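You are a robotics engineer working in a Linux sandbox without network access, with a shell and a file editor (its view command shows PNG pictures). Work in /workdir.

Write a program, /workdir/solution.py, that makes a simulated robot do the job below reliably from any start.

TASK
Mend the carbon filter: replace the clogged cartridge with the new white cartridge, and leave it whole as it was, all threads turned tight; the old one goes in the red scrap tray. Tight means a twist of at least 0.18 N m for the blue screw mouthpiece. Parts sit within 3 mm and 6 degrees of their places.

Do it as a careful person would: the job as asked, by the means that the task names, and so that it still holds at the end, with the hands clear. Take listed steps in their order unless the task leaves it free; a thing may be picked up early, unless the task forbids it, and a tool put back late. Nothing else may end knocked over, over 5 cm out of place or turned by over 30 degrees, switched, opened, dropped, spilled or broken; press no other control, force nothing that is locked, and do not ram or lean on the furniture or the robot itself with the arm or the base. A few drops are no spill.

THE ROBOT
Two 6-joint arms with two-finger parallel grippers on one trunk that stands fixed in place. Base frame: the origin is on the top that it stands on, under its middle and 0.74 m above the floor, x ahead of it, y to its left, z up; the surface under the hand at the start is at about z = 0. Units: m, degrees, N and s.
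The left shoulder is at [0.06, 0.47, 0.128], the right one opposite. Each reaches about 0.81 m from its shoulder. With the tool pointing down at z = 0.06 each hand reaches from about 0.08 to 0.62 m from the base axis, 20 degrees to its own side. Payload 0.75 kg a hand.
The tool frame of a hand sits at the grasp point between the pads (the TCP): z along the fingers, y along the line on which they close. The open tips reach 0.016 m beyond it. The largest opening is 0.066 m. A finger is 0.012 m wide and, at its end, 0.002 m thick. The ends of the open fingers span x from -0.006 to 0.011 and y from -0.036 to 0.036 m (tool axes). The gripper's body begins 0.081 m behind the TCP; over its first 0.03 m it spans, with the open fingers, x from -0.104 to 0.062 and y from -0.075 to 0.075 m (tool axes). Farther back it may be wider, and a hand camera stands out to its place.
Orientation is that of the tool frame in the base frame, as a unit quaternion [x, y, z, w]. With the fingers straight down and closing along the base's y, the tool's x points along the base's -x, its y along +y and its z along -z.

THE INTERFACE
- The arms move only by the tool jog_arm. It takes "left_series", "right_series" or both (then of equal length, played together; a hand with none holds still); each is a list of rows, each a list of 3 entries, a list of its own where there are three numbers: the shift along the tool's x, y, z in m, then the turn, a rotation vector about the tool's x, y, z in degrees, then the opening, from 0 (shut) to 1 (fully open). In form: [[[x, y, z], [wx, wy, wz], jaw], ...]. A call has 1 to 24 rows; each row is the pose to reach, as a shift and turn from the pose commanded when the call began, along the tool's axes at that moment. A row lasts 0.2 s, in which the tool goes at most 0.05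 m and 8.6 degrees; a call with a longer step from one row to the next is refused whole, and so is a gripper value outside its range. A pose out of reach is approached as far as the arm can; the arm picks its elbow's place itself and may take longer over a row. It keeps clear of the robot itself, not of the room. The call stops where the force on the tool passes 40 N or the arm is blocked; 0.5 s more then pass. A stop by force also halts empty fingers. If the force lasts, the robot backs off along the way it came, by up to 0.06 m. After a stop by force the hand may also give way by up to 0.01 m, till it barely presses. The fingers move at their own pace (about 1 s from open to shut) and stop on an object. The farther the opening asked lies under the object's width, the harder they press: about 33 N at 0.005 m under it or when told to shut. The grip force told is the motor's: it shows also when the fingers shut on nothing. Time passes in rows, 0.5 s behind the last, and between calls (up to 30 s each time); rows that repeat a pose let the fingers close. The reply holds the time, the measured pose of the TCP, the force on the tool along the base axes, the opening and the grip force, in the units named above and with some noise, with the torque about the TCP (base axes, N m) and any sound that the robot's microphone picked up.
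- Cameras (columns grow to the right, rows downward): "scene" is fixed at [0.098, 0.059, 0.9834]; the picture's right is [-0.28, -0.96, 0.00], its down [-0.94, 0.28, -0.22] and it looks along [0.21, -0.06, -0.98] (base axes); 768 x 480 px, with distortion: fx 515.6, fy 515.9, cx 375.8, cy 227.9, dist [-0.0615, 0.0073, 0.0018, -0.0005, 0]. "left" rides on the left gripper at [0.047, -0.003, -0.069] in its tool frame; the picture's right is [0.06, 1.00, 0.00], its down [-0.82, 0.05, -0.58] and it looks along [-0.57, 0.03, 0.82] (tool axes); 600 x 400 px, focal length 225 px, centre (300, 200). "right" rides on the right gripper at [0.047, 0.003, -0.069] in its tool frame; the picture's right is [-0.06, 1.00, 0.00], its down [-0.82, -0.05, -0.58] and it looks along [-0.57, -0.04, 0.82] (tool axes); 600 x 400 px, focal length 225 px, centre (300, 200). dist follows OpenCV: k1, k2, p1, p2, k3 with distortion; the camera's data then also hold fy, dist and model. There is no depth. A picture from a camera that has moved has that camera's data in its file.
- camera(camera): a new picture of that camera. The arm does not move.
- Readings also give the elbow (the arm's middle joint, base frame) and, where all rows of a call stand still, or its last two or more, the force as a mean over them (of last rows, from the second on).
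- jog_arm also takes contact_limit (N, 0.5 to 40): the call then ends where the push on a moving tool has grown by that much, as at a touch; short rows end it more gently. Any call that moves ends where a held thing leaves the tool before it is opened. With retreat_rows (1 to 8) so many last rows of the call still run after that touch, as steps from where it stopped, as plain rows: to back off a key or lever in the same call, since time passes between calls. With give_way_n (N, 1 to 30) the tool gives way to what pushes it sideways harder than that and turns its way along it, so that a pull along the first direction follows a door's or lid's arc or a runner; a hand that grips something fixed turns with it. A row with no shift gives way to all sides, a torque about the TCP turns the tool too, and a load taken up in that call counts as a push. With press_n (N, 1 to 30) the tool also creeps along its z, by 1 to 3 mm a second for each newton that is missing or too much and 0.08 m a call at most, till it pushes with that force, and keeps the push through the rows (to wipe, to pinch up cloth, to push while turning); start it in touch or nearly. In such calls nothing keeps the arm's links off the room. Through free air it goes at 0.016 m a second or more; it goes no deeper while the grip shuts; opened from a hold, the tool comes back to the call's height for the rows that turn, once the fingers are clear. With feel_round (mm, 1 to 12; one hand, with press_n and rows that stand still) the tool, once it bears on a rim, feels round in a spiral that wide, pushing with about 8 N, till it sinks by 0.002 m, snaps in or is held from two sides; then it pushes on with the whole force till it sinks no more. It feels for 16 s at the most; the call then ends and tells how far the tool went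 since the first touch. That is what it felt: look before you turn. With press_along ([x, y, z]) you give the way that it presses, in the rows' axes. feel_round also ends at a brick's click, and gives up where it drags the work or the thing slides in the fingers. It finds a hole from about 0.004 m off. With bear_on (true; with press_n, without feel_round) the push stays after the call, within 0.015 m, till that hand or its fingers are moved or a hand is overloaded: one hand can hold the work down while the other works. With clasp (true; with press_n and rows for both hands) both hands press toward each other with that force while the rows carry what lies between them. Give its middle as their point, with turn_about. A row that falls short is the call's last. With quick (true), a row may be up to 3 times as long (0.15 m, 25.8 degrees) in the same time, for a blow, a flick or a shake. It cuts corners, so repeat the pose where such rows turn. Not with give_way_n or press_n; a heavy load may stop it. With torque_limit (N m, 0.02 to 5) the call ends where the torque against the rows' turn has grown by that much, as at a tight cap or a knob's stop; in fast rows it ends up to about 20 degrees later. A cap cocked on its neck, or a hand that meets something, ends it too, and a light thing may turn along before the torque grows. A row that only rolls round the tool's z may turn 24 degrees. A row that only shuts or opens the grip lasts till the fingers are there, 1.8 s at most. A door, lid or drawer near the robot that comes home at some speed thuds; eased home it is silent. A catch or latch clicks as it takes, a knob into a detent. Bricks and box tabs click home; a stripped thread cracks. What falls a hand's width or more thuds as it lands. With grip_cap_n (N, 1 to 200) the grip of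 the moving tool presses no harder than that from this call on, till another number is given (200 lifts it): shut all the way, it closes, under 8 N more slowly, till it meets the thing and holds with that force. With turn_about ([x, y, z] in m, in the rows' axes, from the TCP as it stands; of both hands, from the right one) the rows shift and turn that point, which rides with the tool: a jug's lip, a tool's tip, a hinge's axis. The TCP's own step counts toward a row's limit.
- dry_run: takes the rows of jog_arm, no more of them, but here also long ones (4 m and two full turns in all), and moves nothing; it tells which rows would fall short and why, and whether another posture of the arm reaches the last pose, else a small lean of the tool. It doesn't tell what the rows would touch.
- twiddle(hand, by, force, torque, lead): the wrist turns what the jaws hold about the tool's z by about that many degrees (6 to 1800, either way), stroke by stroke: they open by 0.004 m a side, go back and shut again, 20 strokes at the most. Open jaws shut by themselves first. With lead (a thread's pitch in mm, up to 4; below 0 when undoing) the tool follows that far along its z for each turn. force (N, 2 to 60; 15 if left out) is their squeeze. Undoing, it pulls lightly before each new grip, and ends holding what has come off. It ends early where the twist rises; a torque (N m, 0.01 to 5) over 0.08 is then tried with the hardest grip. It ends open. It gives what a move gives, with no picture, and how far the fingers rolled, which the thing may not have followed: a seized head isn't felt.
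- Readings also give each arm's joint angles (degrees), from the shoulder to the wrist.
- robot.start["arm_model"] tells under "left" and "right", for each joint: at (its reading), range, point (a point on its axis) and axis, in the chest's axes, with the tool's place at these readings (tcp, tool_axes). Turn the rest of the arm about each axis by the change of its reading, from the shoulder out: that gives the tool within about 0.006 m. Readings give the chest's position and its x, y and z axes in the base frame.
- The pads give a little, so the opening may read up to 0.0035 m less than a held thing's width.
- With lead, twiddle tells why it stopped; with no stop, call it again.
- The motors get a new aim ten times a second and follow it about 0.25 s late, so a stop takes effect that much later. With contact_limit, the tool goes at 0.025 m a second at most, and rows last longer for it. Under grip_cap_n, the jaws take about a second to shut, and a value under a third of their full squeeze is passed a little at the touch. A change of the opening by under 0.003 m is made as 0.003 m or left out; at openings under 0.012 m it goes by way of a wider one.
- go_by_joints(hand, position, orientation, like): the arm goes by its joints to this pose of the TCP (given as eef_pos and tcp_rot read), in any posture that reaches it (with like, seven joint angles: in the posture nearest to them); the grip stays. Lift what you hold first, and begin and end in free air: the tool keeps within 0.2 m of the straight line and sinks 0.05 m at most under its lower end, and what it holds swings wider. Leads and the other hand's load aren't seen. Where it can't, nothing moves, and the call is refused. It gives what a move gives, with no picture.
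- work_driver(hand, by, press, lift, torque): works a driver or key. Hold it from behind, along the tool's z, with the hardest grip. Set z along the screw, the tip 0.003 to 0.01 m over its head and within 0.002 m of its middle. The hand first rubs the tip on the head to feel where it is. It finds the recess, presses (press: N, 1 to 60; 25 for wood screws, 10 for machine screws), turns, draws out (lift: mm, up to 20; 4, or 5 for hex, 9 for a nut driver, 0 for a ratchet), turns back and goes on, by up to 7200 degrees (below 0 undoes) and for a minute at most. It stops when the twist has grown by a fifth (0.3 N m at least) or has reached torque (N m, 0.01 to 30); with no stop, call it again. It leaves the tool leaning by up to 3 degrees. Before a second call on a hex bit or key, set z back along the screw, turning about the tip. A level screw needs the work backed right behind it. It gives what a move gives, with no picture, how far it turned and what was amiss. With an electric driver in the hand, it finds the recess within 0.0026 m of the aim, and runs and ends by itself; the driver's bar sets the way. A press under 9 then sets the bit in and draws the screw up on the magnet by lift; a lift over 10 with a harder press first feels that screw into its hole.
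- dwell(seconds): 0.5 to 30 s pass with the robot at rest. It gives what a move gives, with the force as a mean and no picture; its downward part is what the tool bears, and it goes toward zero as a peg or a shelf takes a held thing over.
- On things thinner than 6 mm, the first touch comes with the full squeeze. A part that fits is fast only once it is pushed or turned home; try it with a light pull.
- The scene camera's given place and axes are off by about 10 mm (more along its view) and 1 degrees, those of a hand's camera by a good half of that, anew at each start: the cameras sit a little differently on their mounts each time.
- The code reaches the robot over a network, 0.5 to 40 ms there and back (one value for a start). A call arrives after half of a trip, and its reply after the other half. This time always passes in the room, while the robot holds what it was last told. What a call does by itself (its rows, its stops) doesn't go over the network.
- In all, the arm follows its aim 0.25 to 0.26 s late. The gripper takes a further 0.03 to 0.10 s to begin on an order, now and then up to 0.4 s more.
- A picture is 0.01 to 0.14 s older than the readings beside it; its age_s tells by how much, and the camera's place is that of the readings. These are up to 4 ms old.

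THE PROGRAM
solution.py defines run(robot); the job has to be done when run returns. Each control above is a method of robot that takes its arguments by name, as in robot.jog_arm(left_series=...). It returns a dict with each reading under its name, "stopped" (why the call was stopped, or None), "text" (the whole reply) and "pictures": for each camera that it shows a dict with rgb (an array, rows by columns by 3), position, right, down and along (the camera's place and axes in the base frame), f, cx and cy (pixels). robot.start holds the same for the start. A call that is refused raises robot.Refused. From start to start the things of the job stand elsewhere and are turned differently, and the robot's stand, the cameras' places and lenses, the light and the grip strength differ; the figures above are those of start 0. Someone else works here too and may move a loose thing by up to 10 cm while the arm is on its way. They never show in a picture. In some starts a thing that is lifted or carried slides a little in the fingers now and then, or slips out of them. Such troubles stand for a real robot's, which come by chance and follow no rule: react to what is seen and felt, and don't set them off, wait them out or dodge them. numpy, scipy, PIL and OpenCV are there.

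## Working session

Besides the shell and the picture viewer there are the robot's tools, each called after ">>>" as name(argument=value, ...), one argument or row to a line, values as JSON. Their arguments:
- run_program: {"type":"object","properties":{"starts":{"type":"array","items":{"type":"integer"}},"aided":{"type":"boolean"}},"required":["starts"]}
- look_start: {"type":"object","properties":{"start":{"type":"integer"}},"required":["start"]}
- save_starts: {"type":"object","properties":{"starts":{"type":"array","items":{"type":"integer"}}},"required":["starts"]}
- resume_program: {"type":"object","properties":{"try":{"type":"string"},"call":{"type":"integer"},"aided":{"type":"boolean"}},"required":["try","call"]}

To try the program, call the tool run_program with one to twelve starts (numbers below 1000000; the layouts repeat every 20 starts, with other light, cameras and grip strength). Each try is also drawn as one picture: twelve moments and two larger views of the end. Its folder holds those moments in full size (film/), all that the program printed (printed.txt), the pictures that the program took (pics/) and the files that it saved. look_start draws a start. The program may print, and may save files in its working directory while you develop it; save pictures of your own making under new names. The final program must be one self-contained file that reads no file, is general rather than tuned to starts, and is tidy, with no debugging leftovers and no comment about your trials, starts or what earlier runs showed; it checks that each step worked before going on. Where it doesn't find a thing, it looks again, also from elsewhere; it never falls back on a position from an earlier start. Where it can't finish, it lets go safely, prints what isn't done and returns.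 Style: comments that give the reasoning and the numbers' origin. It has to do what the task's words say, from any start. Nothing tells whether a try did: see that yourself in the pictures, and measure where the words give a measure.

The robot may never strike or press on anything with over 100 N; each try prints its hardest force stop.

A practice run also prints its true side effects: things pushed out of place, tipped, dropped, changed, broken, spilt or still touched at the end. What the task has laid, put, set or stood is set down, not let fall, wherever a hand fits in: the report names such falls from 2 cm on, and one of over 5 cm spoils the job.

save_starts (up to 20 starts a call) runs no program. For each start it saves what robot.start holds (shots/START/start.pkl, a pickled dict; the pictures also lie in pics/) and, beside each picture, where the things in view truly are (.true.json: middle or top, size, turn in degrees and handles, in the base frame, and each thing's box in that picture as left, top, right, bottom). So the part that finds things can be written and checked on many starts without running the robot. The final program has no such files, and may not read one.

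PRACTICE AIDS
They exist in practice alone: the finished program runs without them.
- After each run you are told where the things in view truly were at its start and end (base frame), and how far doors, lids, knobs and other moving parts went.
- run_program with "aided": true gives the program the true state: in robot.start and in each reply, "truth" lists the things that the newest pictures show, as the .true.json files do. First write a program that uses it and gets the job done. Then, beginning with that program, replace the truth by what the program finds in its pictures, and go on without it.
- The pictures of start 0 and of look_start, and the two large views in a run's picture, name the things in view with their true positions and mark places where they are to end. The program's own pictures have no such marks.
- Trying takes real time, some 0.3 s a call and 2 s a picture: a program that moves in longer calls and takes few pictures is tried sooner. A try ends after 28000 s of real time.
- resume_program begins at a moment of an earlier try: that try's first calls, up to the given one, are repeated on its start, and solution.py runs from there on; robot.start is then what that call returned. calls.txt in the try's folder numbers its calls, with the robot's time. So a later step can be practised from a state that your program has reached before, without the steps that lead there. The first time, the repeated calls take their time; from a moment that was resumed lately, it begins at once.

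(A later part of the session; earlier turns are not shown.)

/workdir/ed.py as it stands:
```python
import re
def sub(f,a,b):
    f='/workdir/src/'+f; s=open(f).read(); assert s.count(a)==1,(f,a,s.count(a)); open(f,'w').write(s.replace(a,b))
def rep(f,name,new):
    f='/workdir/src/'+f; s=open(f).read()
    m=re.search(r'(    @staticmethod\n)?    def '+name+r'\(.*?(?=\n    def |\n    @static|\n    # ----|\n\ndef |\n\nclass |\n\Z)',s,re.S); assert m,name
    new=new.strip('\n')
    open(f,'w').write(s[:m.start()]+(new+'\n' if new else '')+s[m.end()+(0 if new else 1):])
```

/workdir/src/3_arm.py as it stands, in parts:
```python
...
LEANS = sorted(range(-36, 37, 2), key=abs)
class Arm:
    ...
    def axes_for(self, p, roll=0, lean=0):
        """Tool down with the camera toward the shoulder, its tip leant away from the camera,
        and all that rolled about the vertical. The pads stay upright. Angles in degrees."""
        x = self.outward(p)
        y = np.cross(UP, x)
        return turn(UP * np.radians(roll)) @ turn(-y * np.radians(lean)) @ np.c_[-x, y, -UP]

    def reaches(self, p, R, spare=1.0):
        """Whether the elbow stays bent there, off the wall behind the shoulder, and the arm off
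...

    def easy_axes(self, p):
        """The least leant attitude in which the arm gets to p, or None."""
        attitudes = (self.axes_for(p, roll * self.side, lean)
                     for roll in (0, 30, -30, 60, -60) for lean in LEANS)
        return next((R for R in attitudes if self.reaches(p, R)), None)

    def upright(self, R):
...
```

View /workdir/runs/037_start201/film.png

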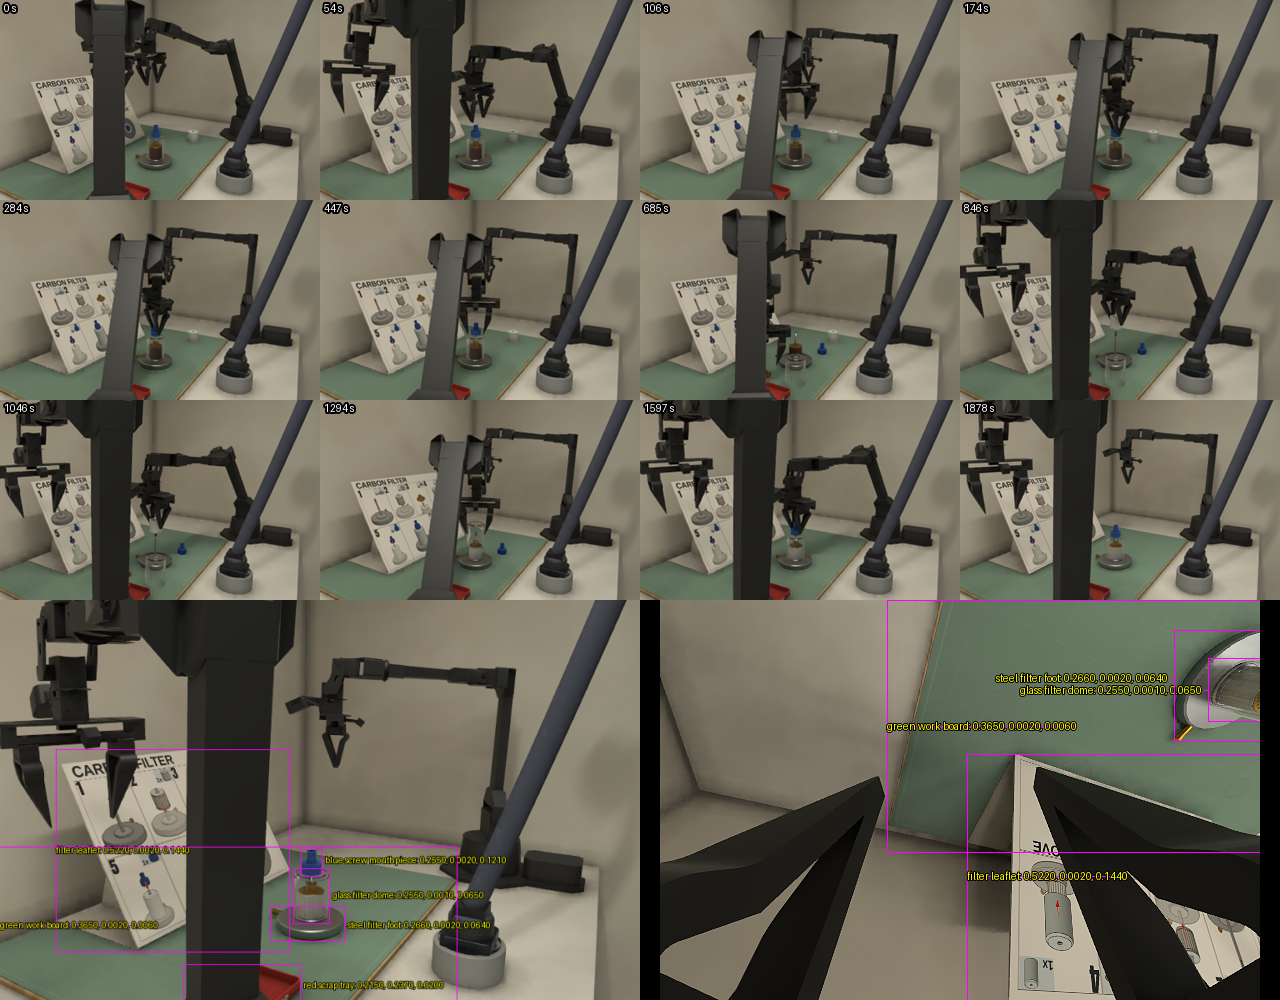

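>>> run_program(
  starts=[220,221,223,224,225,230,231,233],
  aided=true,
)

```text
start 220: the program ran to its end; ended at 1144 s after 893 calls; force stops 0; side effects: cf old was dropped, not set down; picture: runs/038_start220/film.png
truly, at the start (base frame, m): white cartridge middle [0.273, -0.193, 0.031], turned 171.0 degrees; glass filter dome middle [0.355, 0.052, 0.065], turned -90.0 degrees; blue screw mouthpiece middle [0.355, 0.052, 0.121], turned -90.0 degrees; scrap top [0.315, 0.287, 0.015], turned -90.0 degrees; red scrap tray middle [0.315, 0.287, 0.02], turned -90.0 degrees; steel filter foot middle [0.366, 0.052, 0.064], turned -90.0 degrees; green work board middle [0.465, 0.052, 0.006], turned -90.0 degrees; filter leaflet middle [0.622, 0.052, 0.144], turned -90.0 degrees
truly, at the end (base frame, m): white cartridge middle [0.275, -0.194, 0.031], turned 169.0 degrees; brass filter screen middle [0.345, -0.079, 0.019], turned -103.0 degrees; glass filter dome middle [0.392, 0.173, 0.049], turned -79.0 degrees; blue screw mouthpiece middle [0.308, 0.165, 0.029], turned -96.0 degrees; clogged cartridge middle [0.504, 0.072, 0.031], turned -93.0 degrees; scrap top [0.315, 0.287, 0.015], turned -90.0 degrees; red scrap tray middle [0.315, 0.287, 0.02], turned -90.0 degrees; steel filter foot middle [0.366, 0.052, 0.064], turned -90.0 degrees; green work board middle [0.465, 0.052, 0.006], turned -90.0 degrees; filter leaflet middle [0.622, 0.052, 0.144], turned -90.0 degrees
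Starting a step anew: the glass dome is not in the fingers.
Starting a step anew: the glass dome is not in the fingers.
Starting a step anew: the brass screen is not in the fingers.
Starting a step anew: the clogged cartridge is not in the fingers.

start 221: the program ran to its end; ended at 1113 s after 794 calls; force stops 0; side effects: none; picture: runs/038_start221/film.png
truly, at the start (base frame, m): white cartridge middle [0.228, -0.262, 0.031], turned -54.0 degrees; glass filter dome middle [0.255, 0.002, 0.065], turned -90.0 degrees; blue screw mouthpiece middle [0.255, 0.002, 0.121], turned -90.0 degrees; scrap top [0.215, 0.237, 0.015], turned -90.0 degrees; steel filter foot middle [0.266, 0.002, 0.064], turned -90.0 degrees; filter leaflet middle [0.522, 0.002, 0.144], turned -90.0 degrees; red scrap tray middle [0.215, 0.237, 0.02], turned -90.0 degrees; green work board middle [0.365, 0.002, 0.006], turned -90.0 degrees
truly, at the end (base frame, m): white cartridge middle [0.228, -0.262, 0.031], turned -54.0 degrees; glass filter dome middle [0.248, -0.001, 0.08], turned -91.0 degrees; blue screw mouthpiece middle [0.216, -0.119, 0.029], turned 12.0 degrees; clogged cartridge middle [0.256, 0.001, 0.051], turned -90.0 degrees; scrap top [0.215, 0.237, 0.015], turned -90.0 degrees; red scrap tray middle [0.215, 0.237, 0.02], turned -90.0 degrees; filter leaflet middle [0.522, 0.002, 0.144], turned -90.0 degrees; green work board middle [0.365, 0.002, 0.006], turned -90.0 degrees; steel filter foot middle [0.266, 0.001, 0.064], turned -91.0 degrees
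Starting a step anew: the glass dome is not in the fingers.
Starting a step anew: the glass dome does not come up.
Starting a step anew: the glass dome is not in the fingers.
Starting a step anew: a place is out of reach of the right arm.
Starting a step anew: a place is out of reach of the right arm.
Starting a step anew: a place is out of reach of the right arm.
Starting a step anew: a place is out of reach of the right arm.
Starting a step anew: a place is out of reach of the right arm.
after 6 tries a place is out of reach of the right arm

start 223: the program ran to its end; ended at 1644 s after 1156 calls; force stops 0; side effects: cf old was dropped, not set down; picture: runs/038_start223/film.png
truly, at the start (base frame, m): white cartridge middle [0.344, -0.114, 0.031], turned -151.0 degrees; glass filter dome middle [0.305, 0.052, 0.065], turned -90.0 degrees; blue screw mouthpiece middle [0.305, 0.052, 0.121], turned -90.0 degrees; scrap top [0.265, 0.287, 0.015], turned -90.0 degrees; steel filter foot middle [0.316, 0.052, 0.064], turned -90.0 degrees; red scrap tray middle [0.265, 0.287, 0.02], turned -90.0 degrees; green work board middle [0.415, 0.052, 0.006], turned -90.0 degrees; filter leaflet middle [0.572, 0.052, 0.144], turned -90.0 degrees
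truly, at the end (base frame, m): white cartridge middle [0.357, -0.118, 0.031], turned -147.0 degrees; brass filter screen middle [0.204, -0.028, 0.019], turned -25.0 degrees; glass filter dome middle [0.264, 0.182, 0.039], turned -108.0 degrees; blue screw mouthpiece middle [0.219, 0.153, 0.029], turned 153.0 degrees; clogged cartridge middle [0.426, 0.093, 0.031], turned -132.0 degrees; scrap top [0.262, 0.294, 0.015], turned -92.0 degrees; red scrap tray middle [0.262, 0.294, 0.02], turned -92.0 degrees; filter leaflet middle [0.572, 0.052, 0.144], turned -90.0 degrees; steel filter foot middle [0.316, 0.053, 0.064], turned -90.0 degrees; green work board middle [0.415, 0.052, 0.006], turned -90.0 degrees
Starting a step anew: the glass dome is not in the fingers.
Starting a step anew: the glass dome is not in the fingers.
Starting a step anew: the brass screen is not in the fingers.
Starting a step anew: the clogged cartridge is not in the fingers.

start 224: the program ran to its end; ended at 1344 s after 1024 calls; force stops 0; side effects: cf old was dropped, not set down; picture: runs/038_start224/film.png
truly, at the start (base frame, m): white cartridge middle [0.25, -0.306, 0.031], turned 14.0 degrees; glass filter dome middle [0.305, -0.048, 0.065], turned -90.0 degrees; blue screw mouthpiece middle [0.305, -0.048, 0.121], turned -90.0 degrees; scrap top [0.265, 0.187, 0.015], turned -90.0 degrees; red scrap tray middle [0.265, 0.187, 0.02], turned -90.0 degrees; steel filter foot middle [0.316, -0.048, 0.064], turned -90.0 degrees; green work board middle [0.415, -0.048, 0.006], turned -90.0 degrees; filter leaflet middle [0.572, -0.048, 0.144], turned -90.0 degrees
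truly, at the end (base frame, m): white cartridge middle [0.214, -0.34, 0.031], turned 17.0 degrees; brass filter screen middle [0.205, 0.034, 0.019], turned -123.0 degrees; glass filter dome middle [0.372, -0.216, 0.04], turned -149.0 degrees; blue screw mouthpiece middle [0.25, -0.178, 0.029], turned 8.0 degrees; clogged cartridge middle [0.32, 0.108, 0.031], turned -85.0 degrees; scrap top [0.265, 0.187, 0.015], turned -90.0 degrees; red scrap tray middle [0.265, 0.187, 0.02], turned -90.0 degrees; steel filter foot middle [0.317, -0.047, 0.064], turned -90.0 degrees; filter leaflet middle [0.572, -0.048, 0.144], turned -90.0 degrees; green work board middle [0.415, -0.048, 0.006], turned -90.0 degrees
Starting a step anew: the glass dome is not in the fingers.
Starting a step anew: the glass dome is not in the fingers.
Starting a step anew: the glass dome is not in the fingers.
Starting a step anew: the brass screen is not in the fingers.
Starting a step anew: the clogged cartridge is not in the fingers.

start 225: the program ran to its end; ended at 1153 s after 893 calls; force stops 0; side effects: cf old was dropped, not set down; picture: runs/038_start225/film.png
truly, at the start (base frame, m): white cartridge middle [0.269, -0.242, 0.031], turned -90.0 degrees; glass filter dome middle [0.305, 0.052, 0.065], turned -90.0 degrees; blue screw mouthpiece middle [0.305, 0.052, 0.121], turned -90.0 degrees; scrap top [0.265, 0.287, 0.015], turned -90.0 degrees; steel filter foot middle [0.316, 0.052, 0.064], turned -90.0 degrees; red scrap tray middle [0.265, 0.287, 0.02], turned -90.0 degrees; green work board middle [0.415, 0.052, 0.006], turned -90.0 degrees; filter leaflet middle [0.572, 0.052, 0.144], turned -90.0 degrees
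truly, at the end (base frame, m): white cartridge middle [0.27, -0.239, 0.031], turned -86.0 degrees; brass filter screen middle [0.204, -0.026, 0.019], turned -23.0 degrees; glass filter dome middle [0.36, 0.163, 0.049], turned -71.0 degrees; blue screw mouthpiece middle [0.264, 0.173, 0.029], turned -72.0 degrees; clogged cartridge middle [0.295, -0.076, 0.031], turned -97.0 degrees; scrap top [0.265, 0.287, 0.015], turned -90.0 degrees; red scrap tray middle [0.265, 0.287, 0.02], turned -90.0 degrees; filter leaflet middle [0.572, 0.052, 0.144], turned -90.0 degrees; steel filter foot middle [0.316, 0.052, 0.064], turned -90.0 degrees; green work board middle [0.415, 0.052, 0.006], turned -90.0 degrees
Starting a step anew: the glass dome is not in the fingers.
Starting a step anew: the glass dome is not in the fingers.
Starting a step anew: the brass screen is not in the fingers.
Starting a step anew: the clogged cartridge is not in the fingers.

start 230: the program ran to its end; ended at 1359 s after 990 calls; force stops 0; side effects: cf old was dropped, not set down; picture: runs/038_start230/film.png
truly, at the start (base frame, m): white cartridge middle [0.37, -0.15, 0.031], turned 99.0 degrees; glass filter dome middle [0.355, 0.052, 0.065], turned -90.0 degrees; blue screw mouthpiece middle [0.355, 0.052, 0.121], turned -90.0 degrees; scrap top [0.315, 0.287, 0.015], turned -90.0 degrees; red scrap tray middle [0.315, 0.287, 0.02], turned -90.0 degrees; steel filter foot middle [0.366, 0.052, 0.064], turned -90.0 degrees; green work board middle [0.465, 0.052, 0.006], turned -90.0 degrees; filter leaflet middle [0.622, 0.052, 0.144], turned -90.0 degrees
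truly, at the end (base frame, m): white cartridge middle [0.37, -0.11, 0.031], turned 122.0 degrees; brass filter screen middle [0.466, 0.113, 0.019], turned -74.0 degrees; glass filter dome middle [0.368, 0.185, 0.049], turned -68.0 degrees; blue screw mouthpiece middle [0.279, 0.153, 0.029], turned -85.0 degrees; clogged cartridge middle [0.43, 0.278, 0.031], turned -78.0 degrees; scrap top [0.315, 0.287, 0.015], turned -90.0 degrees; red scrap tray middle [0.315, 0.287, 0.02], turned -90.0 degrees; steel filter foot middle [0.366, 0.053, 0.064], turned -90.0 degrees; green work board middle [0.465, 0.052, 0.006], turned -90.0 degrees; filter leaflet middle [0.622, 0.052, 0.144], turned -90.0 degrees
Starting a step anew: the glass dome is not in the fingers.
Starting a step anew: the glass dome is not in the fingers.
Starting a step anew: the brass screen is not in the fingers.
Starting a step anew: the clogged cartridge is not in the fingers.

start 231: the program ran to its end; ended at 1965 s after 1254 calls; force stops 0; side effects: cf old was dropped, not set down; picture: runs/038_start231/film.png
truly, at the start (base frame, m): white cartridge middle [0.412, -0.191, 0.031], turned 82.0 degrees; glass filter dome middle [0.355, 0.002, 0.065], turned -90.0 degrees; blue screw mouthpiece middle [0.355, 0.002, 0.121], turned -90.0 degrees; scrap top [0.315, 0.237, 0.015], turned -90.0 degrees; red scrap tray middle [0.315, 0.237, 0.02], turned -90.0 degrees; steel filter foot middle [0.366, 0.002, 0.064], turned -90.0 degrees; green work board middle [0.465, 0.002, 0.006], turned -90.0 degrees; filter leaflet middle [0.622, 0.002, 0.144], turned -90.0 degrees
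truly, at the end (base frame, m): white cartridge middle [0.411, -0.195, 0.031], turned 86.0 degrees; brass filter screen middle [0.415, 0.126, 0.019], turned -64.0 degrees; glass filter dome middle [0.253, -0.076, 0.049], turned -73.0 degrees; blue screw mouthpiece middle [0.329, 0.119, 0.029], turned -22.0 degrees; clogged cartridge middle [0.322, -0.15, 0.031], turned -95.0 degrees; scrap top [0.315, 0.237, 0.015], turned -90.0 degrees; red scrap tray middle [0.315, 0.237, 0.02], turned -90.0 degrees; steel filter foot middle [0.366, 0.003, 0.064], turned -89.0 degrees; green work board middle [0.465, 0.002, 0.006], turned -90.0 degrees; filter leaflet middle [0.622, 0.002, 0.144], turned -90.0 degrees
Starting a step anew: the glass dome is not in the fingers.
Starting a step anew: the glass dome is not in the fingers.
Starting a step anew: the brass screen is not in the fingers.
Starting a step anew: the clogged cartridge is not in the fingers.

start 233: the program ran to its end; ended at 1240 s after 933 calls; force stops 0; side effects: cf old was dropped, not set down; picture: runs/038_start233/film.png
truly, at the start (base frame, m): white cartridge middle [0.127, -0.202, 0.031], turned 10.0 degrees; glass filter dome middle [0.255, 0.002, 0.065], turned -90.0 degrees; blue screw mouthpiece middle [0.255, 0.002, 0.121], turned -90.0 degrees; scrap top [0.215, 0.237, 0.015], turned -90.0 degrees; filter leaflet middle [0.522, 0.002, 0.144], turned -90.0 degrees; red scrap tray middle [0.215, 0.237, 0.02], turned -90.0 degrees; steel filter foot middle [0.266, 0.002, 0.064], turned -90.0 degrees; green work board middle [0.365, 0.002, 0.006], turned -90.0 degrees
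truly, at the end (base frame, m): white cartridge middle [0.125, -0.202, 0.031], turned 5.0 degrees; brass filter screen middle [0.155, -0.089, 0.019], turned -21.0 degrees; glass filter dome middle [0.288, 0.126, 0.049], turned -95.0 degrees; blue screw mouthpiece middle [0.192, 0.11, 0.029], turned -5.0 degrees; clogged cartridge middle [0.24, -0.129, 0.031], turned -102.0 degrees; scrap top [0.215, 0.237, 0.015], turned -90.0 degrees; red scrap tray middle [0.215, 0.237, 0.02], turned -90.0 degrees; filter leaflet middle [0.522, 0.002, 0.144], turned -90.0 degrees; green work board middle [0.365, 0.002, 0.006], turned -90.0 degrees; steel filter foot middle [0.264, 0.001, 0.064], turned -90.0 degrees
Starting a step anew: the glass dome is not in the fingers.
Starting a step anew: the glass dome is not in the fingers.
Starting a step anew: the brass screen is not in the fingers.
Starting a step anew: the clogged cartridge is not in the fingers.
```

```bash
cd /workdir && cp final_037.py solution.py; for d in runs/038*; do echo == $d; grep -A7 "DROPPED cock\|^STOP.*left the tool" $d/log.txt | grep "DROPPED\|dome\|RETRY\|STOP" | cut -c1-140 | grep -v "not in the fingers\|true dropped\|BRING" ; grep -A1 "DROPPED \(carry\|rise\)" $d/log.txt | grep true | cut -c1-70; grep FOUND $d/log.txt | tr '\n' ' '; done
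```

```text
== runs/038_start220
DROPPED cock glass dome [0.3495 0.0443 0.1371]
  dome [-0.8  5.2 34.3] [ 2.7 -7.8] 0.98
   true dome [0.356, 0.051, 0.082] -90.0 8 foot [0.366, 0.052] -90.0
DROPPED cock glass dome [0.3534 0.0524 0.1327]
  dome [-1.9 -4.3 33.1] [ 4.5 18.7] 0.97
   true dome [0.356, 0.06, 0.079] -92.0 19 foot [0.366, 0.052] -90.0
   true dropped [0.345, -0.079, 0.019] -103.0 0 foot [0.366, 0.052] -9
   true dropped [0.504, 0.072, 0.031] -93.0 0 foot [0.366, 0.052] -90.
   true dropped [0.275, -0.194, 0.031] 169.0 0 foot [0.366, 0.052] -90
   true dropped [0.308, 0.165, 0.029] -96.0 0 foot [0.366, 0.052] -90.
   true dropped [0.392, 0.173, 0.049] -79.0 0 foot [0.366, 0.052] -90.
FOUND white cartridge True FOUND mouthpiece True FOUND glass dome True == runs/038_start221
DROPPED cock glass dome [0.2564 0.0004 0.1394]
  dome [-0.5 -0.8 16. ] [-0.  0.] 0.94
   true dome [0.255, 0.001, 0.065] -88.0 0 foot [0.266, 0.001] -91.0
DROPPED cock glass dome [ 0.2505 -0.0041  0.1469]
  dome [ 4.2  0.7 32.7] [-16.5  -4.7] 0.99
   true dome [0.248, -0.001, 0.08] -91.0 17 foot [0.266, 0.001] -91.0
RETRY a place is out of reach of the right arm [(1063.1, array([0.3774, 0.329 , 0.2509])), (1068.2, array([ 0.2529, -0.001 ,  0.1765]))]
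== runs/038_start223
DROPPED cock glass dome [0.2983 0.0528 0.1407]
  dome [ 0.3  0.1 16.2] [ 0. -0.] 0.99
   true dome [0.304, 0.053, 0.065] -87.0 0 foot [0.316, 0.053] -90.0
DROPPED cock glass dome [0.2954 0.0485 0.1152]
  dome [ 0.2  0.1 16. ] [ 0. -0.] 0.98
   true dome [0.304, 0.053, 0.065] -85.0 0 foot [0.316, 0.053] -90.0
   true dropped [0.204, -0.028, 0.019] -25.0 0 foot [0.316, 0.053] -90
   true dropped [0.402, 0.072, 0.031] -76.0 0 foot [0.316, 0.053] -90.
   true dropped [0.357, -0.118, 0.031] -147.0 0 foot [0.316, 0.053] -9
   true dropped [0.238, 0.184, 0.029] 139.0 0 foot [0.316, 0.053] -90.
   true dropped [0.264, 0.182, 0.039] -108.0 90 foot [0.316, 0.053] -9
FOUND white cartridge True FOUND mouthpiece True FOUND glass dome False == runs/038_start224
DROPPED cock glass dome [ 0.3071 -0.0456  0.1441]
  dome [-4.  -4.6 31.9] [13.  12.2] 0.97
   true dome [0.312, -0.042, 0.079] -94.0 19 foot [0.317, -0.047] -90.0
DROPPED cock glass dome [ 0.3073 -0.0442  0.117 ]
  dome [-1.7 -5.4 33.2] [3.5 7.8] 0.99
   true dome [0.306, -0.047, 0.082] -94.0 8 foot [0.317, -0.047] -90.0
STOP right stopped in row 4 (right hand): the held thing left the tool; the commanded pose is now the measured one False [ 0.3068 -0.0467  0
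  dome [ 0.9 -1.  15.8] [0. 0.] 0.93
   true dome [0.306, -0.048, 0.065] -106.0 0 foot [0.317, -0.047] -90.0
   true dropped [0.205, 0.034, 0.019] -123.0 0 foot [0.317, -0.047] -9
   true dropped [0.32, 0.108, 0.031] -85.0 0 foot [0.317, -0.047] -90.
   true dropped [0.214, -0.34, 0.031] 17.0 0 foot [0.317, -0.047] -90.
   true dropped [0.25, -0.178, 0.029] 8.0 0 foot [0.317, -0.047] -90.0
   true dropped [0.372, -0.216, 0.04] -149.0 90 foot [0.317, -0.047] -
FOUND white cartridge True FOUND mouthpiece True FOUND glass dome False == runs/038_start225
DROPPED cock glass dome [0.2989 0.0487 0.1419]
  dome [-1.4  3.9 33.8] [ 4.  -8.2] 1.0
   true dome [0.306, 0.051, 0.082] -87.0 10 foot [0.316, 0.052] -90.0
DROPPED cock glass dome [0.2983 0.0503 0.1331]
  dome [ 2.6  3.  33.5] [-4.6 -7.5] 1.0
   true dome [0.304, 0.051, 0.082] -85.0 10 foot [0.316, 0.052] -90.0
   true dropped [0.204, -0.026, 0.019] -23.0 0 foot [0.316, 0.052] -90
   true dropped [0.295, -0.076, 0.031] -97.0 0 foot [0.316, 0.052] -90
   true dropped [0.27, -0.239, 0.031] -86.0 0 foot [0.316, 0.052] -90.
   true dropped [0.264, 0.173, 0.029] -72.0 0 foot [0.316, 0.052] -90.
   true dropped [0.36, 0.163, 0.049] -71.0 0 foot [0.316, 0.052] -90.0
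FOUND white cartridge True FOUND mouthpiece True FOUND glass dome True == runs/038_start230
DROPPED cock glass dome [0.3551 0.0501 0.141 ]
  dome [-0.9  4.5 33.7] [ 2.3 -7.8] 1.0
   true dome [0.355, 0.052, 0.082] -86.0 9 foot [0.366, 0.053] -90.0
DROPPED cock glass dome [0.3501 0.0497 0.1433]
  dome [ 5.6  0.6 33.5] [-8.  -2.4] 1.0
   true dome [0.354, 0.052, 0.082] -81.0 8 foot [0.366, 0.053] -90.0
   true dropped [0.466, 0.113, 0.019] -74.0 0 foot [0.366, 0.053] -90.
   true dropped [0.43, 0.278, 0.031] -78.0 0 foot [0.366, 0.053] -90.0
   true dropped [0.37, -0.11, 0.031] 122.0 0 foot [0.366, 0.053] -90.0
   true dropped [0.279, 0.153, 0.029] -85.0 0 foot [0.366, 0.053] -90.
   true dropped [0.368, 0.185, 0.049] -68.0 0 foot [0.366, 0.053] -90.
FOUND white cartridge True FOUND mouthpiece True FOUND glass dome True == runs/038_start231
DROPPED cock glass dome [0.3477 0.0037 0.1385]
  dome [ 1.1 -0.7 16.6] [ 0. -0.] 0.98
   true dome [0.356, 0.002, 0.065] -89.0 0 foot [0.366, 0.003] -89.0
DROPPED cock glass dome [0.3478 0.0048 0.1175]
  dome [ 0.   0.2 16.6] [ 0. -0.] 0.99
   true dome [0.354, 0.003, 0.065] -80.0 0 foot [0.366, 0.003] -89.0
   true dropped [0.415, 0.126, 0.019] -64.0 0 foot [0.366, 0.003] -89.
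   true dropped [0.322, -0.15, 0.031] -95.0 0 foot [0.366, 0.003] -89.
   true dropped [0.411, -0.195, 0.031] 86.0 0 foot [0.366, 0.003] -89.
   true dropped [0.329, 0.119, 0.029] -22.0 0 foot [0.366, 0.003] -89.
   true dropped [0.253, -0.076, 0.049] -73.0 0 foot [0.366, 0.003] -89
FOUND white cartridge True FOUND mouthpiece True FOUND glass dome True == runs/038_start233
DROPPED cock glass dome [0.2462 0.0033 0.125 ]
  dome [ 0.1 -1.1 16.1] [ 0. -0.] 0.87
   true dome [0.255, 0.001, 0.065] -89.0 0 foot [0.266, 0.002] -90.0
DROPPED cock glass dome [0.2473 0.0068 0.1231]
  dome [-0.6  0.1 15.8] [ 0. -0.] 0.85
   true dome [0.254, 0.002, 0.065] -107.0 0 foot [0.266, 0.002] -90.0
   true dropped [0.155, -0.089, 0.019] -21.0 0 foot [0.264, 0.001] -90
   true dropped [0.24, -0.129, 0.031] -102.0 0 foot [0.264, 0.001] -90
   true dropped [0.125, -0.202, 0.031] 5.0 0 foot [0.264, 0.001] -90.0
   true dropped [0.192, 0.11, 0.029] -5.0 0 foot [0.264, 0.001] -90.0
   true dropped [0.288, 0.126, 0.049] -95.0 0 foot [0.264, 0.001] -90.
FOUND white cartridge True FOUND mouthpiece True FOUND glass dome True 
```

```bash
cd /workdir && grep -n -A40 "DROPPED cock" runs/038_start221/log.txt | cut -c1-200 | head -90
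```

```text
113:DROPPED cock glass dome [0.2564 0.0004 0.1394]
114-   true dropped [0.255, 0.001, 0.065] -88.0 0 foot [0.266, 0.001] -91.0
115-RETRY the glass dome is not in the fingers [(130.3, array([0.3768, 0.3295, 0.2528])), (682.5, array([0.2564, 0.0004, 0.1394]))]
116-  foot [-0.2  0.9  0. ] 0.74 53
117-  dome [-0.5 -0.8 16. ] [-0.  0.] 0.94
118-   true dome [0.255, 0.001, 0.065] -88.0 0 foot [0.266, 0.001] -91.0
119-BRING glass dome aside right [ 0.2541 -0.0007  0.027 ] [ 0.3138 -0.1204  0.011 ] t 697.5 lean 0.0 roll [np.float64(0.0), np.float64(0.0)]
120-  foot [-0.  -0.1  0. ] 0.61 44
121-  settle 0 [-0.2 -0.6  2.1] [-0.2 -0.6  2.2] 0.18
122-  settle 0 [ 0.7  0.5 -0.2] [ 0.7  0.7 -0. ] 0.29
123-  held glass dome 0.0556 0.92 [-0.7 -1.4  0.5] [-0.8 -1.6 58.3]
124-  hand glass dome 0.94 0.94  [-0.1 -0.5  0.1] [0.1 0.4 0. ]
125-  hand glass dome 0.92 0.92  [-0.3 -0.4 -0. ] [0.2 0.3 0. ]
126-  lower glass dome [ 0.3 -1.3 -0.1]
127-RETRY the glass dome does not come up [(685.1, array([0.3755, 0.3294, 0.2558])), (738.6, array([ 0.2517, -0.0033,  0.1494]))]
128-BRING glass dome aside right [ 0.2541 -0.0008  0.027 ] [ 0.3138 -0.1204  0.011 ] t 750.0 lean 0.0 roll [np.float64(0.0), np.float64(0.0)]
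129-  foot [ 0.1 -0.5  0. ] 0.57 41
130-  settle 0 [0.7 1.  0.5] [0.7 1.  0.4] 0.27
131-  settle 0 [0.8 0.5 0.7] [0.7 0.4 0.6] 0.65
132-  held glass dome 0.0556 0.93 [-0.7 -0.5  0.5] [-0.6 -0.2 57.8]
133-  hand glass dome 0.94 0.94  [-0.3 -0.3  0.1] [0.2 0.2 0. ]
134-  hand glass dome 0.94 0.94  [-0.1 -0.2  0. ] [0.1 0.2 0. ]
135-  hand glass dome 0.93 0.93  [-0.2 -0.2  0.1] [0.1 0.1 0. ]
136-  lower glass dome [-0.5  0.9  1.2]
137-  place glass dome [-0.8  1.1  0.9] 0.99
138-BRING glass dome on the rod right [ 0.313  -0.1193  0.011 ] [ 0.2541 -0.0014  0.027 ] t 810.9 lean 0.0 roll [np.float64(0.0), np.float64(-0.0)]
139-  place glass dome [0.1 0.  0.8] 1.0
140-  settle 2 [-2.5 -0.1 -1.4] [-1.2 -0.1 -1.8] 1.26
141-  place glass dome [-0.1 -0.3  1. ] 0.94
142-  settle 0 [ 0.   0.1 -0.2] [ 0.   0.1 -0.2] 0.46
143-  held glass dome 0.0556 0.93 [-0.1 -0.   1. ] [-0.1  0.  58.2]
144-  hand glass dome 0.92 0.92  [-0.2 -0.1  0. ] [0.2 0.1 0. ]
145-  foot [-0.4  0.4  0. ] 0.58 42
146-  hand glass dome 0.94 0.94  [-0.3 -0.2  0.1] [0.2 0.2 0. ]
147-  settle 3 [-0.  -1.1  5.4] [-1.   0.4  0.3] 0.95
148-  foot [ 0.6 -0.4  0. ] 0.49 34
149-  hand glass dome 0.92 0.92  [-0.4 -0.2  0.1] [0.3 0.1 0. ]
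150-  settle 8 [ 1.  -0.2  2. ] [ 0.  -0.1  0.1] 0.52
151-  foot [ 0.1 -0.1  0. ] 0.49 33
152-  hand glass dome 0.94 0.94  [-0.4 -0.1  0.1] [0.2 0.1 0. ]
153-   true aim [0.255, 0.002, 0.084] -90.0 0 foot [0.266, 0.001] -91.0
--
166:DROPPED cock glass dome [ 0.2505 -0.0041  0.1469]
167-   true dropped [0.248, -0.001, 0.08] -91.0 17 foot [0.266, 0.001] -91.0
168-RETRY the glass dome is not in the fingers [(1046.6, array([ 0.2505, -0.0041,  0.1469])), (1002.0, array([ 0.3743, -0.3275,  0.2539]))]
169-  foot [0.6 1.3 0. ] 0.6 43
170-  dome [ 4.2  0.7 32.7] [-16.5  -4.7] 0.99
171-   true dome [0.248, -0.001, 0.08] -91.0 17 foot [0.266, 0.001] -91.0
172-RETRY a place is out of reach of the right arm [(1063.1, array([0.3774, 0.329 , 0.2509])), (1068.2, array([ 0.2529, -0.001 ,  0.1765]))]
173-  foot [-0. -0.  0.] 0.65 47
174-  dome [ 1.9 -0.2 31.9] [-14.6  -3.8] 0.98
175-   true dome [0.248, -0.001, 0.08] -91.0 17 foot [0.266, 0.001] -91.0
176-RETRY a place is out of reach of the right arm [(1071.8, array([0.3762, 0.3279, 0.2506])), (1076.5, array([0.2505, 0.0001, 0.1814]))]
177-  foot [-0.1 -0.1  0. ] 0.6 43
178-  dome [ 2.8 -0.2 32. ] [-15.3  -3.6] 0.98
179-   true dome [0.248, -0.001, 0.08] -91.0 17 foot [0.266, 0.001] -91.0
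180-RETRY a place is out of reach of the right arm [(1080.2, array([0.3758, 0.3264, 0.2503])), (1084.8, array([0.2526, 0.    , 0.1791]))]
181-  foot [0.2 0.  0. ] 0.57 41
182-  dome [ 4.1 -0.4 32.8] [-16.4  -3.5] 0.99
183-   true dome [0.248, -0.001, 0.08] -91.0 17 foot [0.266, 0.001] -91.0
184-RETRY a place is out of reach of the right arm [(1088.6, array([0.3754, 0.3255, 0.2499])), (1093.2, array([ 0.2526, -0.0004,  0.1775]))]
185-  foot [-0.1 -0.3  0. ] 0.6 43
186-  dome [ 2.6  0.3 32.1] [-15.1  -3.9] 0.99
187-   true dome [0.248, -0.001, 0.08] -91.0 17 foot [0.266, 0.001] -91.0
188-RETRY a place is out of reach of the right arm [(1097.0, array([0.3749, 0.3244, 0.2498])), (1101.6, array([ 0.2536, -0.    ,  0.1847]))]
```

```bash
cd /workdir && grep -l "out of reach" runs/03[3-7]*/printed.txt; grep -n -B8 -A4 "RETRY a place is out" runs/033_start45/log.txt | cut -c1-200; grep "BRING white" runs/03[4-6]_start{5,25,45,105,125,145,165}/log.txt 2>/dev/null | cut -c1-220; ls runs/037_start205/pics/*.png | xargs -n1 basename | awk -F_ '{printf "%s%s ", $1, substr($2,1,1)}'
```

```text
runs/033_start45/printed.txt
runs/034_start100/printed.txt
runs/035_start104/printed.txt
runs/037_start205/printed.txt
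168-  settle 14 [-1.2 -2.2 -0.2] [ 0.5 -0.1  0.4] 1.3
169-  foot [-0. -0.  0.] 0.64 46
170-  hand white cartridge 0.64 0.64  [-0.1 -0.  -0.1] [ 0.2  0.  -0. ]
171-   true aim [0.302, 0.051, 0.142] -70.0 5 foot [0.316, 0.056] -86.0
172-  sink 9.6 16.0 6.2
173-  foot [0.  0.3 0. ] 0.6 43
174-  hand white cartridge 0.67 0.67  [-0.1  0.  -0.1] [ 0.2 -0.  -0. ]
175-  entered white cartridge [ 0.5  0.9 -0. ]
176:RETRY a place is out of reach of the right arm [(1057.6, array([0.3801, 0.3291, 0.2424])), (1356.3, array([0.2975, 0.0508, 0.1755]))]
177-  hand white cartridge 0.56 0.69 SLID [ 3.4  0.3 -2.3] [-2.4 -0.4  0.2]
178-  hand white cartridge 0.85 0.85  [-0.3 -0.  -0.1] [ 0.5 -0.  -0.1]
179-  lower white cartridge [ 0.9  0.3 -0.7]
180-  place white cartridge [ 0.9  0.6 -1.2] 1.0
runs/035_start105/log.txt:BRING white cartridge on the rod right [ 0.2704 -0.2433  0.011 ] [0.3008 0.0521 0.031 ] t 74.8 lean 10.0 roll [np.float64(-0.0), np.float64(-0.0)]
000l 000r 000s 003l 007r 010l 014l 017l 023r 027r 030r 034r 037r 041r 044r 048r 051r 055r 060r 064r 073l 076l 080l 083l 087l 090l 094l 099l 1002l 1005l 1018l 1019l 1022l 1026l 1029l 1032l 1035l 1037l 1038l 103l 1041l 1044l 1047l 1050l 1053l 1055l 1065l 1066l 1070l 1088l 108l 1092l 1095l 1098l 1107l 1108l 1111l 1114l 1118l 1125l 112l 1130l 1133l 1138l 1141l 1144l 1147l 114l 1150l 1153l 1156l 1158l 1170l 1171l 1174l 1188l 1192l 1194l 1201l 1202l 1203l 1206l 1211l 1219l 1220l 1221l 1222l 1225l 1228l 1237l 1245l 124l 1253l 125l 1262l 1263l 1264l 1265l 1268l 126l 1271l 1280l 1288l 1296l 1297l 1298l 1301l 1304l 1307l 130l 1310l 1358l 1359l 135l 1360l 1367l 1370l 1373l 1376l 1379l 1382l 1385l 1389l 1402l 144l 153l 162l 171l 180l 189l 198l 207l 208l 209l 210l 213l 217l 220l 224l 227l 237l 246l 247l 248l 249l 252l 256l 259l 269l 277l 296l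 298l 308l 311l 315l 321l 326l 333l 344l 352l 361l 371l 374l 378l 382l 396l 402l 409l 419l 430r 434r 444r 448r 458r 463r 470r 478r 489l 491l 494l 498l 501l 514l 518l 533l 536l 539l 546l 558l 566r 568r 576r 577r 580r 584r 591r 596r 608r 616r 625r 629r 631r 634r 642r 643r 647r 653r 659r 662r 665r 668r 673r 676r 679r 683r 686r 689r 692r 695r 697r 700r 704r 707r 710r 713r 716r 719r 723r 726r 728r 737r 738r 742r 749r 752r 755r 759r 762r 765r 768r 771r 774r 777r 781r 784r 802r 823r 826r 829r 835r 836r 839r 842r 845r 848r 852r 858r 864r 871r 874r 877r 880r 883r 888r 889r 892r 896r 899r 902r 905r 908r 911r 914r 917r 921r 924r 927r 930r 933r 935r 944r 945r 952r 972l 974l 983l 984l 987l 991l 997l 
```

```bash
cd /workdir && python3 - <<'E'
from ed import sub
sub('3_arm.py','''    def easy_axes(self, p):
        """The least leant attitude in which the arm gets to p, or None."""
        attitudes = (self.axes_for(p, roll * self.side, lean)
                     for roll in (0, 30, -30, 60, -60) for lean in LEANS)
        return next((R for R in attitudes if self.reaches(p, R)), None)
''','''    def attitudes(self, p):
        """The ways to hold the hand over p, the plainest first."""
        return (self.axes_for(p, roll * self.side, lean)
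                for roll in (0, 30, -30, 60, -60) for lean in LEANS)

    def easy_axes(self, p):
        """The plainest attitude in which the arm gets to p, or None."""
        return next((R for R in self.attitudes(p) if self.reaches(p, R)), None)
''')
E
cat t31.py | head -40
```

```text
from ha import *
import json,time
def setup(n,rng=None):
    j=Job(fake(n))
    T={t['name']:t for t in json.load(open(glob.glob(f'shots/{n}/**/*scene*.true.json',recursive=True)[0]))['things']}
    b=np.array(T['green work board']['centre']); f=at(b-[0.11,0,0],BOARD)
    if 'white cartridge' in T: w=at(T['white cartridge']['centre'],BOARD)
    else:
        for g in glob.glob(f'shots/{n}/**/*.true.json',recursive=True):
            for t in json.load(open(g))['things']:
                if t['name']=='white cartridge': w=at(t['centre'],BOARD)
    j.foot=f; j.tray=at(f+[-0.04,0.235,0],TRAY_FLOOR); j.easel=f[0]+0.175
    s=square(f,0.35,0.01); o=s-f
    ok=(o[:,0]>-0.108)&(np.abs(o[:,1])<0.318)&((o[:,0]<0.135)|(np.abs(o[:,1])>0.26))&(apart(s,w)>0.065)&~((np.abs(o[:,0]+0.04)<0.09)&(np.abs(o[:,1]-0.235)<0.102))
    j.spots=s[ok]
    j.places={p:at(f,p.seat) for p in (MOUTHPIECE,DOME,SCREEN,CLOGGED)}; j.places[WHITE]=w
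    return j
def desc(arm,part,base,R):
    p=base+UP*part.grasp
    st=np.linalg.norm(p-HAND_LENGTH*R[:,2]-arm.shoulder)/ARM_LENGTH
    return st
def sim(j,verbose=True):
    out=[]
    j.reserved[WHITE]=j.next_leg(WHITE,ON_ROD)[0]
    for part,goal in ((MOUTHPIECE,ASIDE),(DOME,ASIDE),(SCREEN,ASIDE),(CLOGGED,IN_TRAY),(WHITE,ON_ROD),(SCREEN,ON_ROD),(DOME,ON_ROD),(MOUTHPIECE,ON_ROD)):
        while j.where(part)!=goal:
            t,arm,h,th=j.next_leg(part,goal)
            lean=np.degrees(np.arccos(-h[2,2]))
            hi=[arm.easy_axes(at(x,TRAVEL_HEIGHT)) is not None for x in (j.places[part],t)]
            out.append(f"{part.name[:2]}:{arm.name[0].upper()}{lean:.0f}{'' if all(hi) else '!'}"+('' if j.on_rod(t) or j.in_tray(t) else f"({(t-j.foot)[0]*100:.0f},{(t-j.foot)[1]*100:.0f})"))
            j.places[part]=t
    return ' '.join(out)
if __name__=='__main__':
    for n in range(20):
        j=setup(n); t=time.time()
        try: print(n,j.foot[:2],((j.places[WHITE]-j.foot)[:2]*100).round(),sim(j),round(time.time()-t,1))
        except Trouble as e: print(n,'TROUBLE',e)
```

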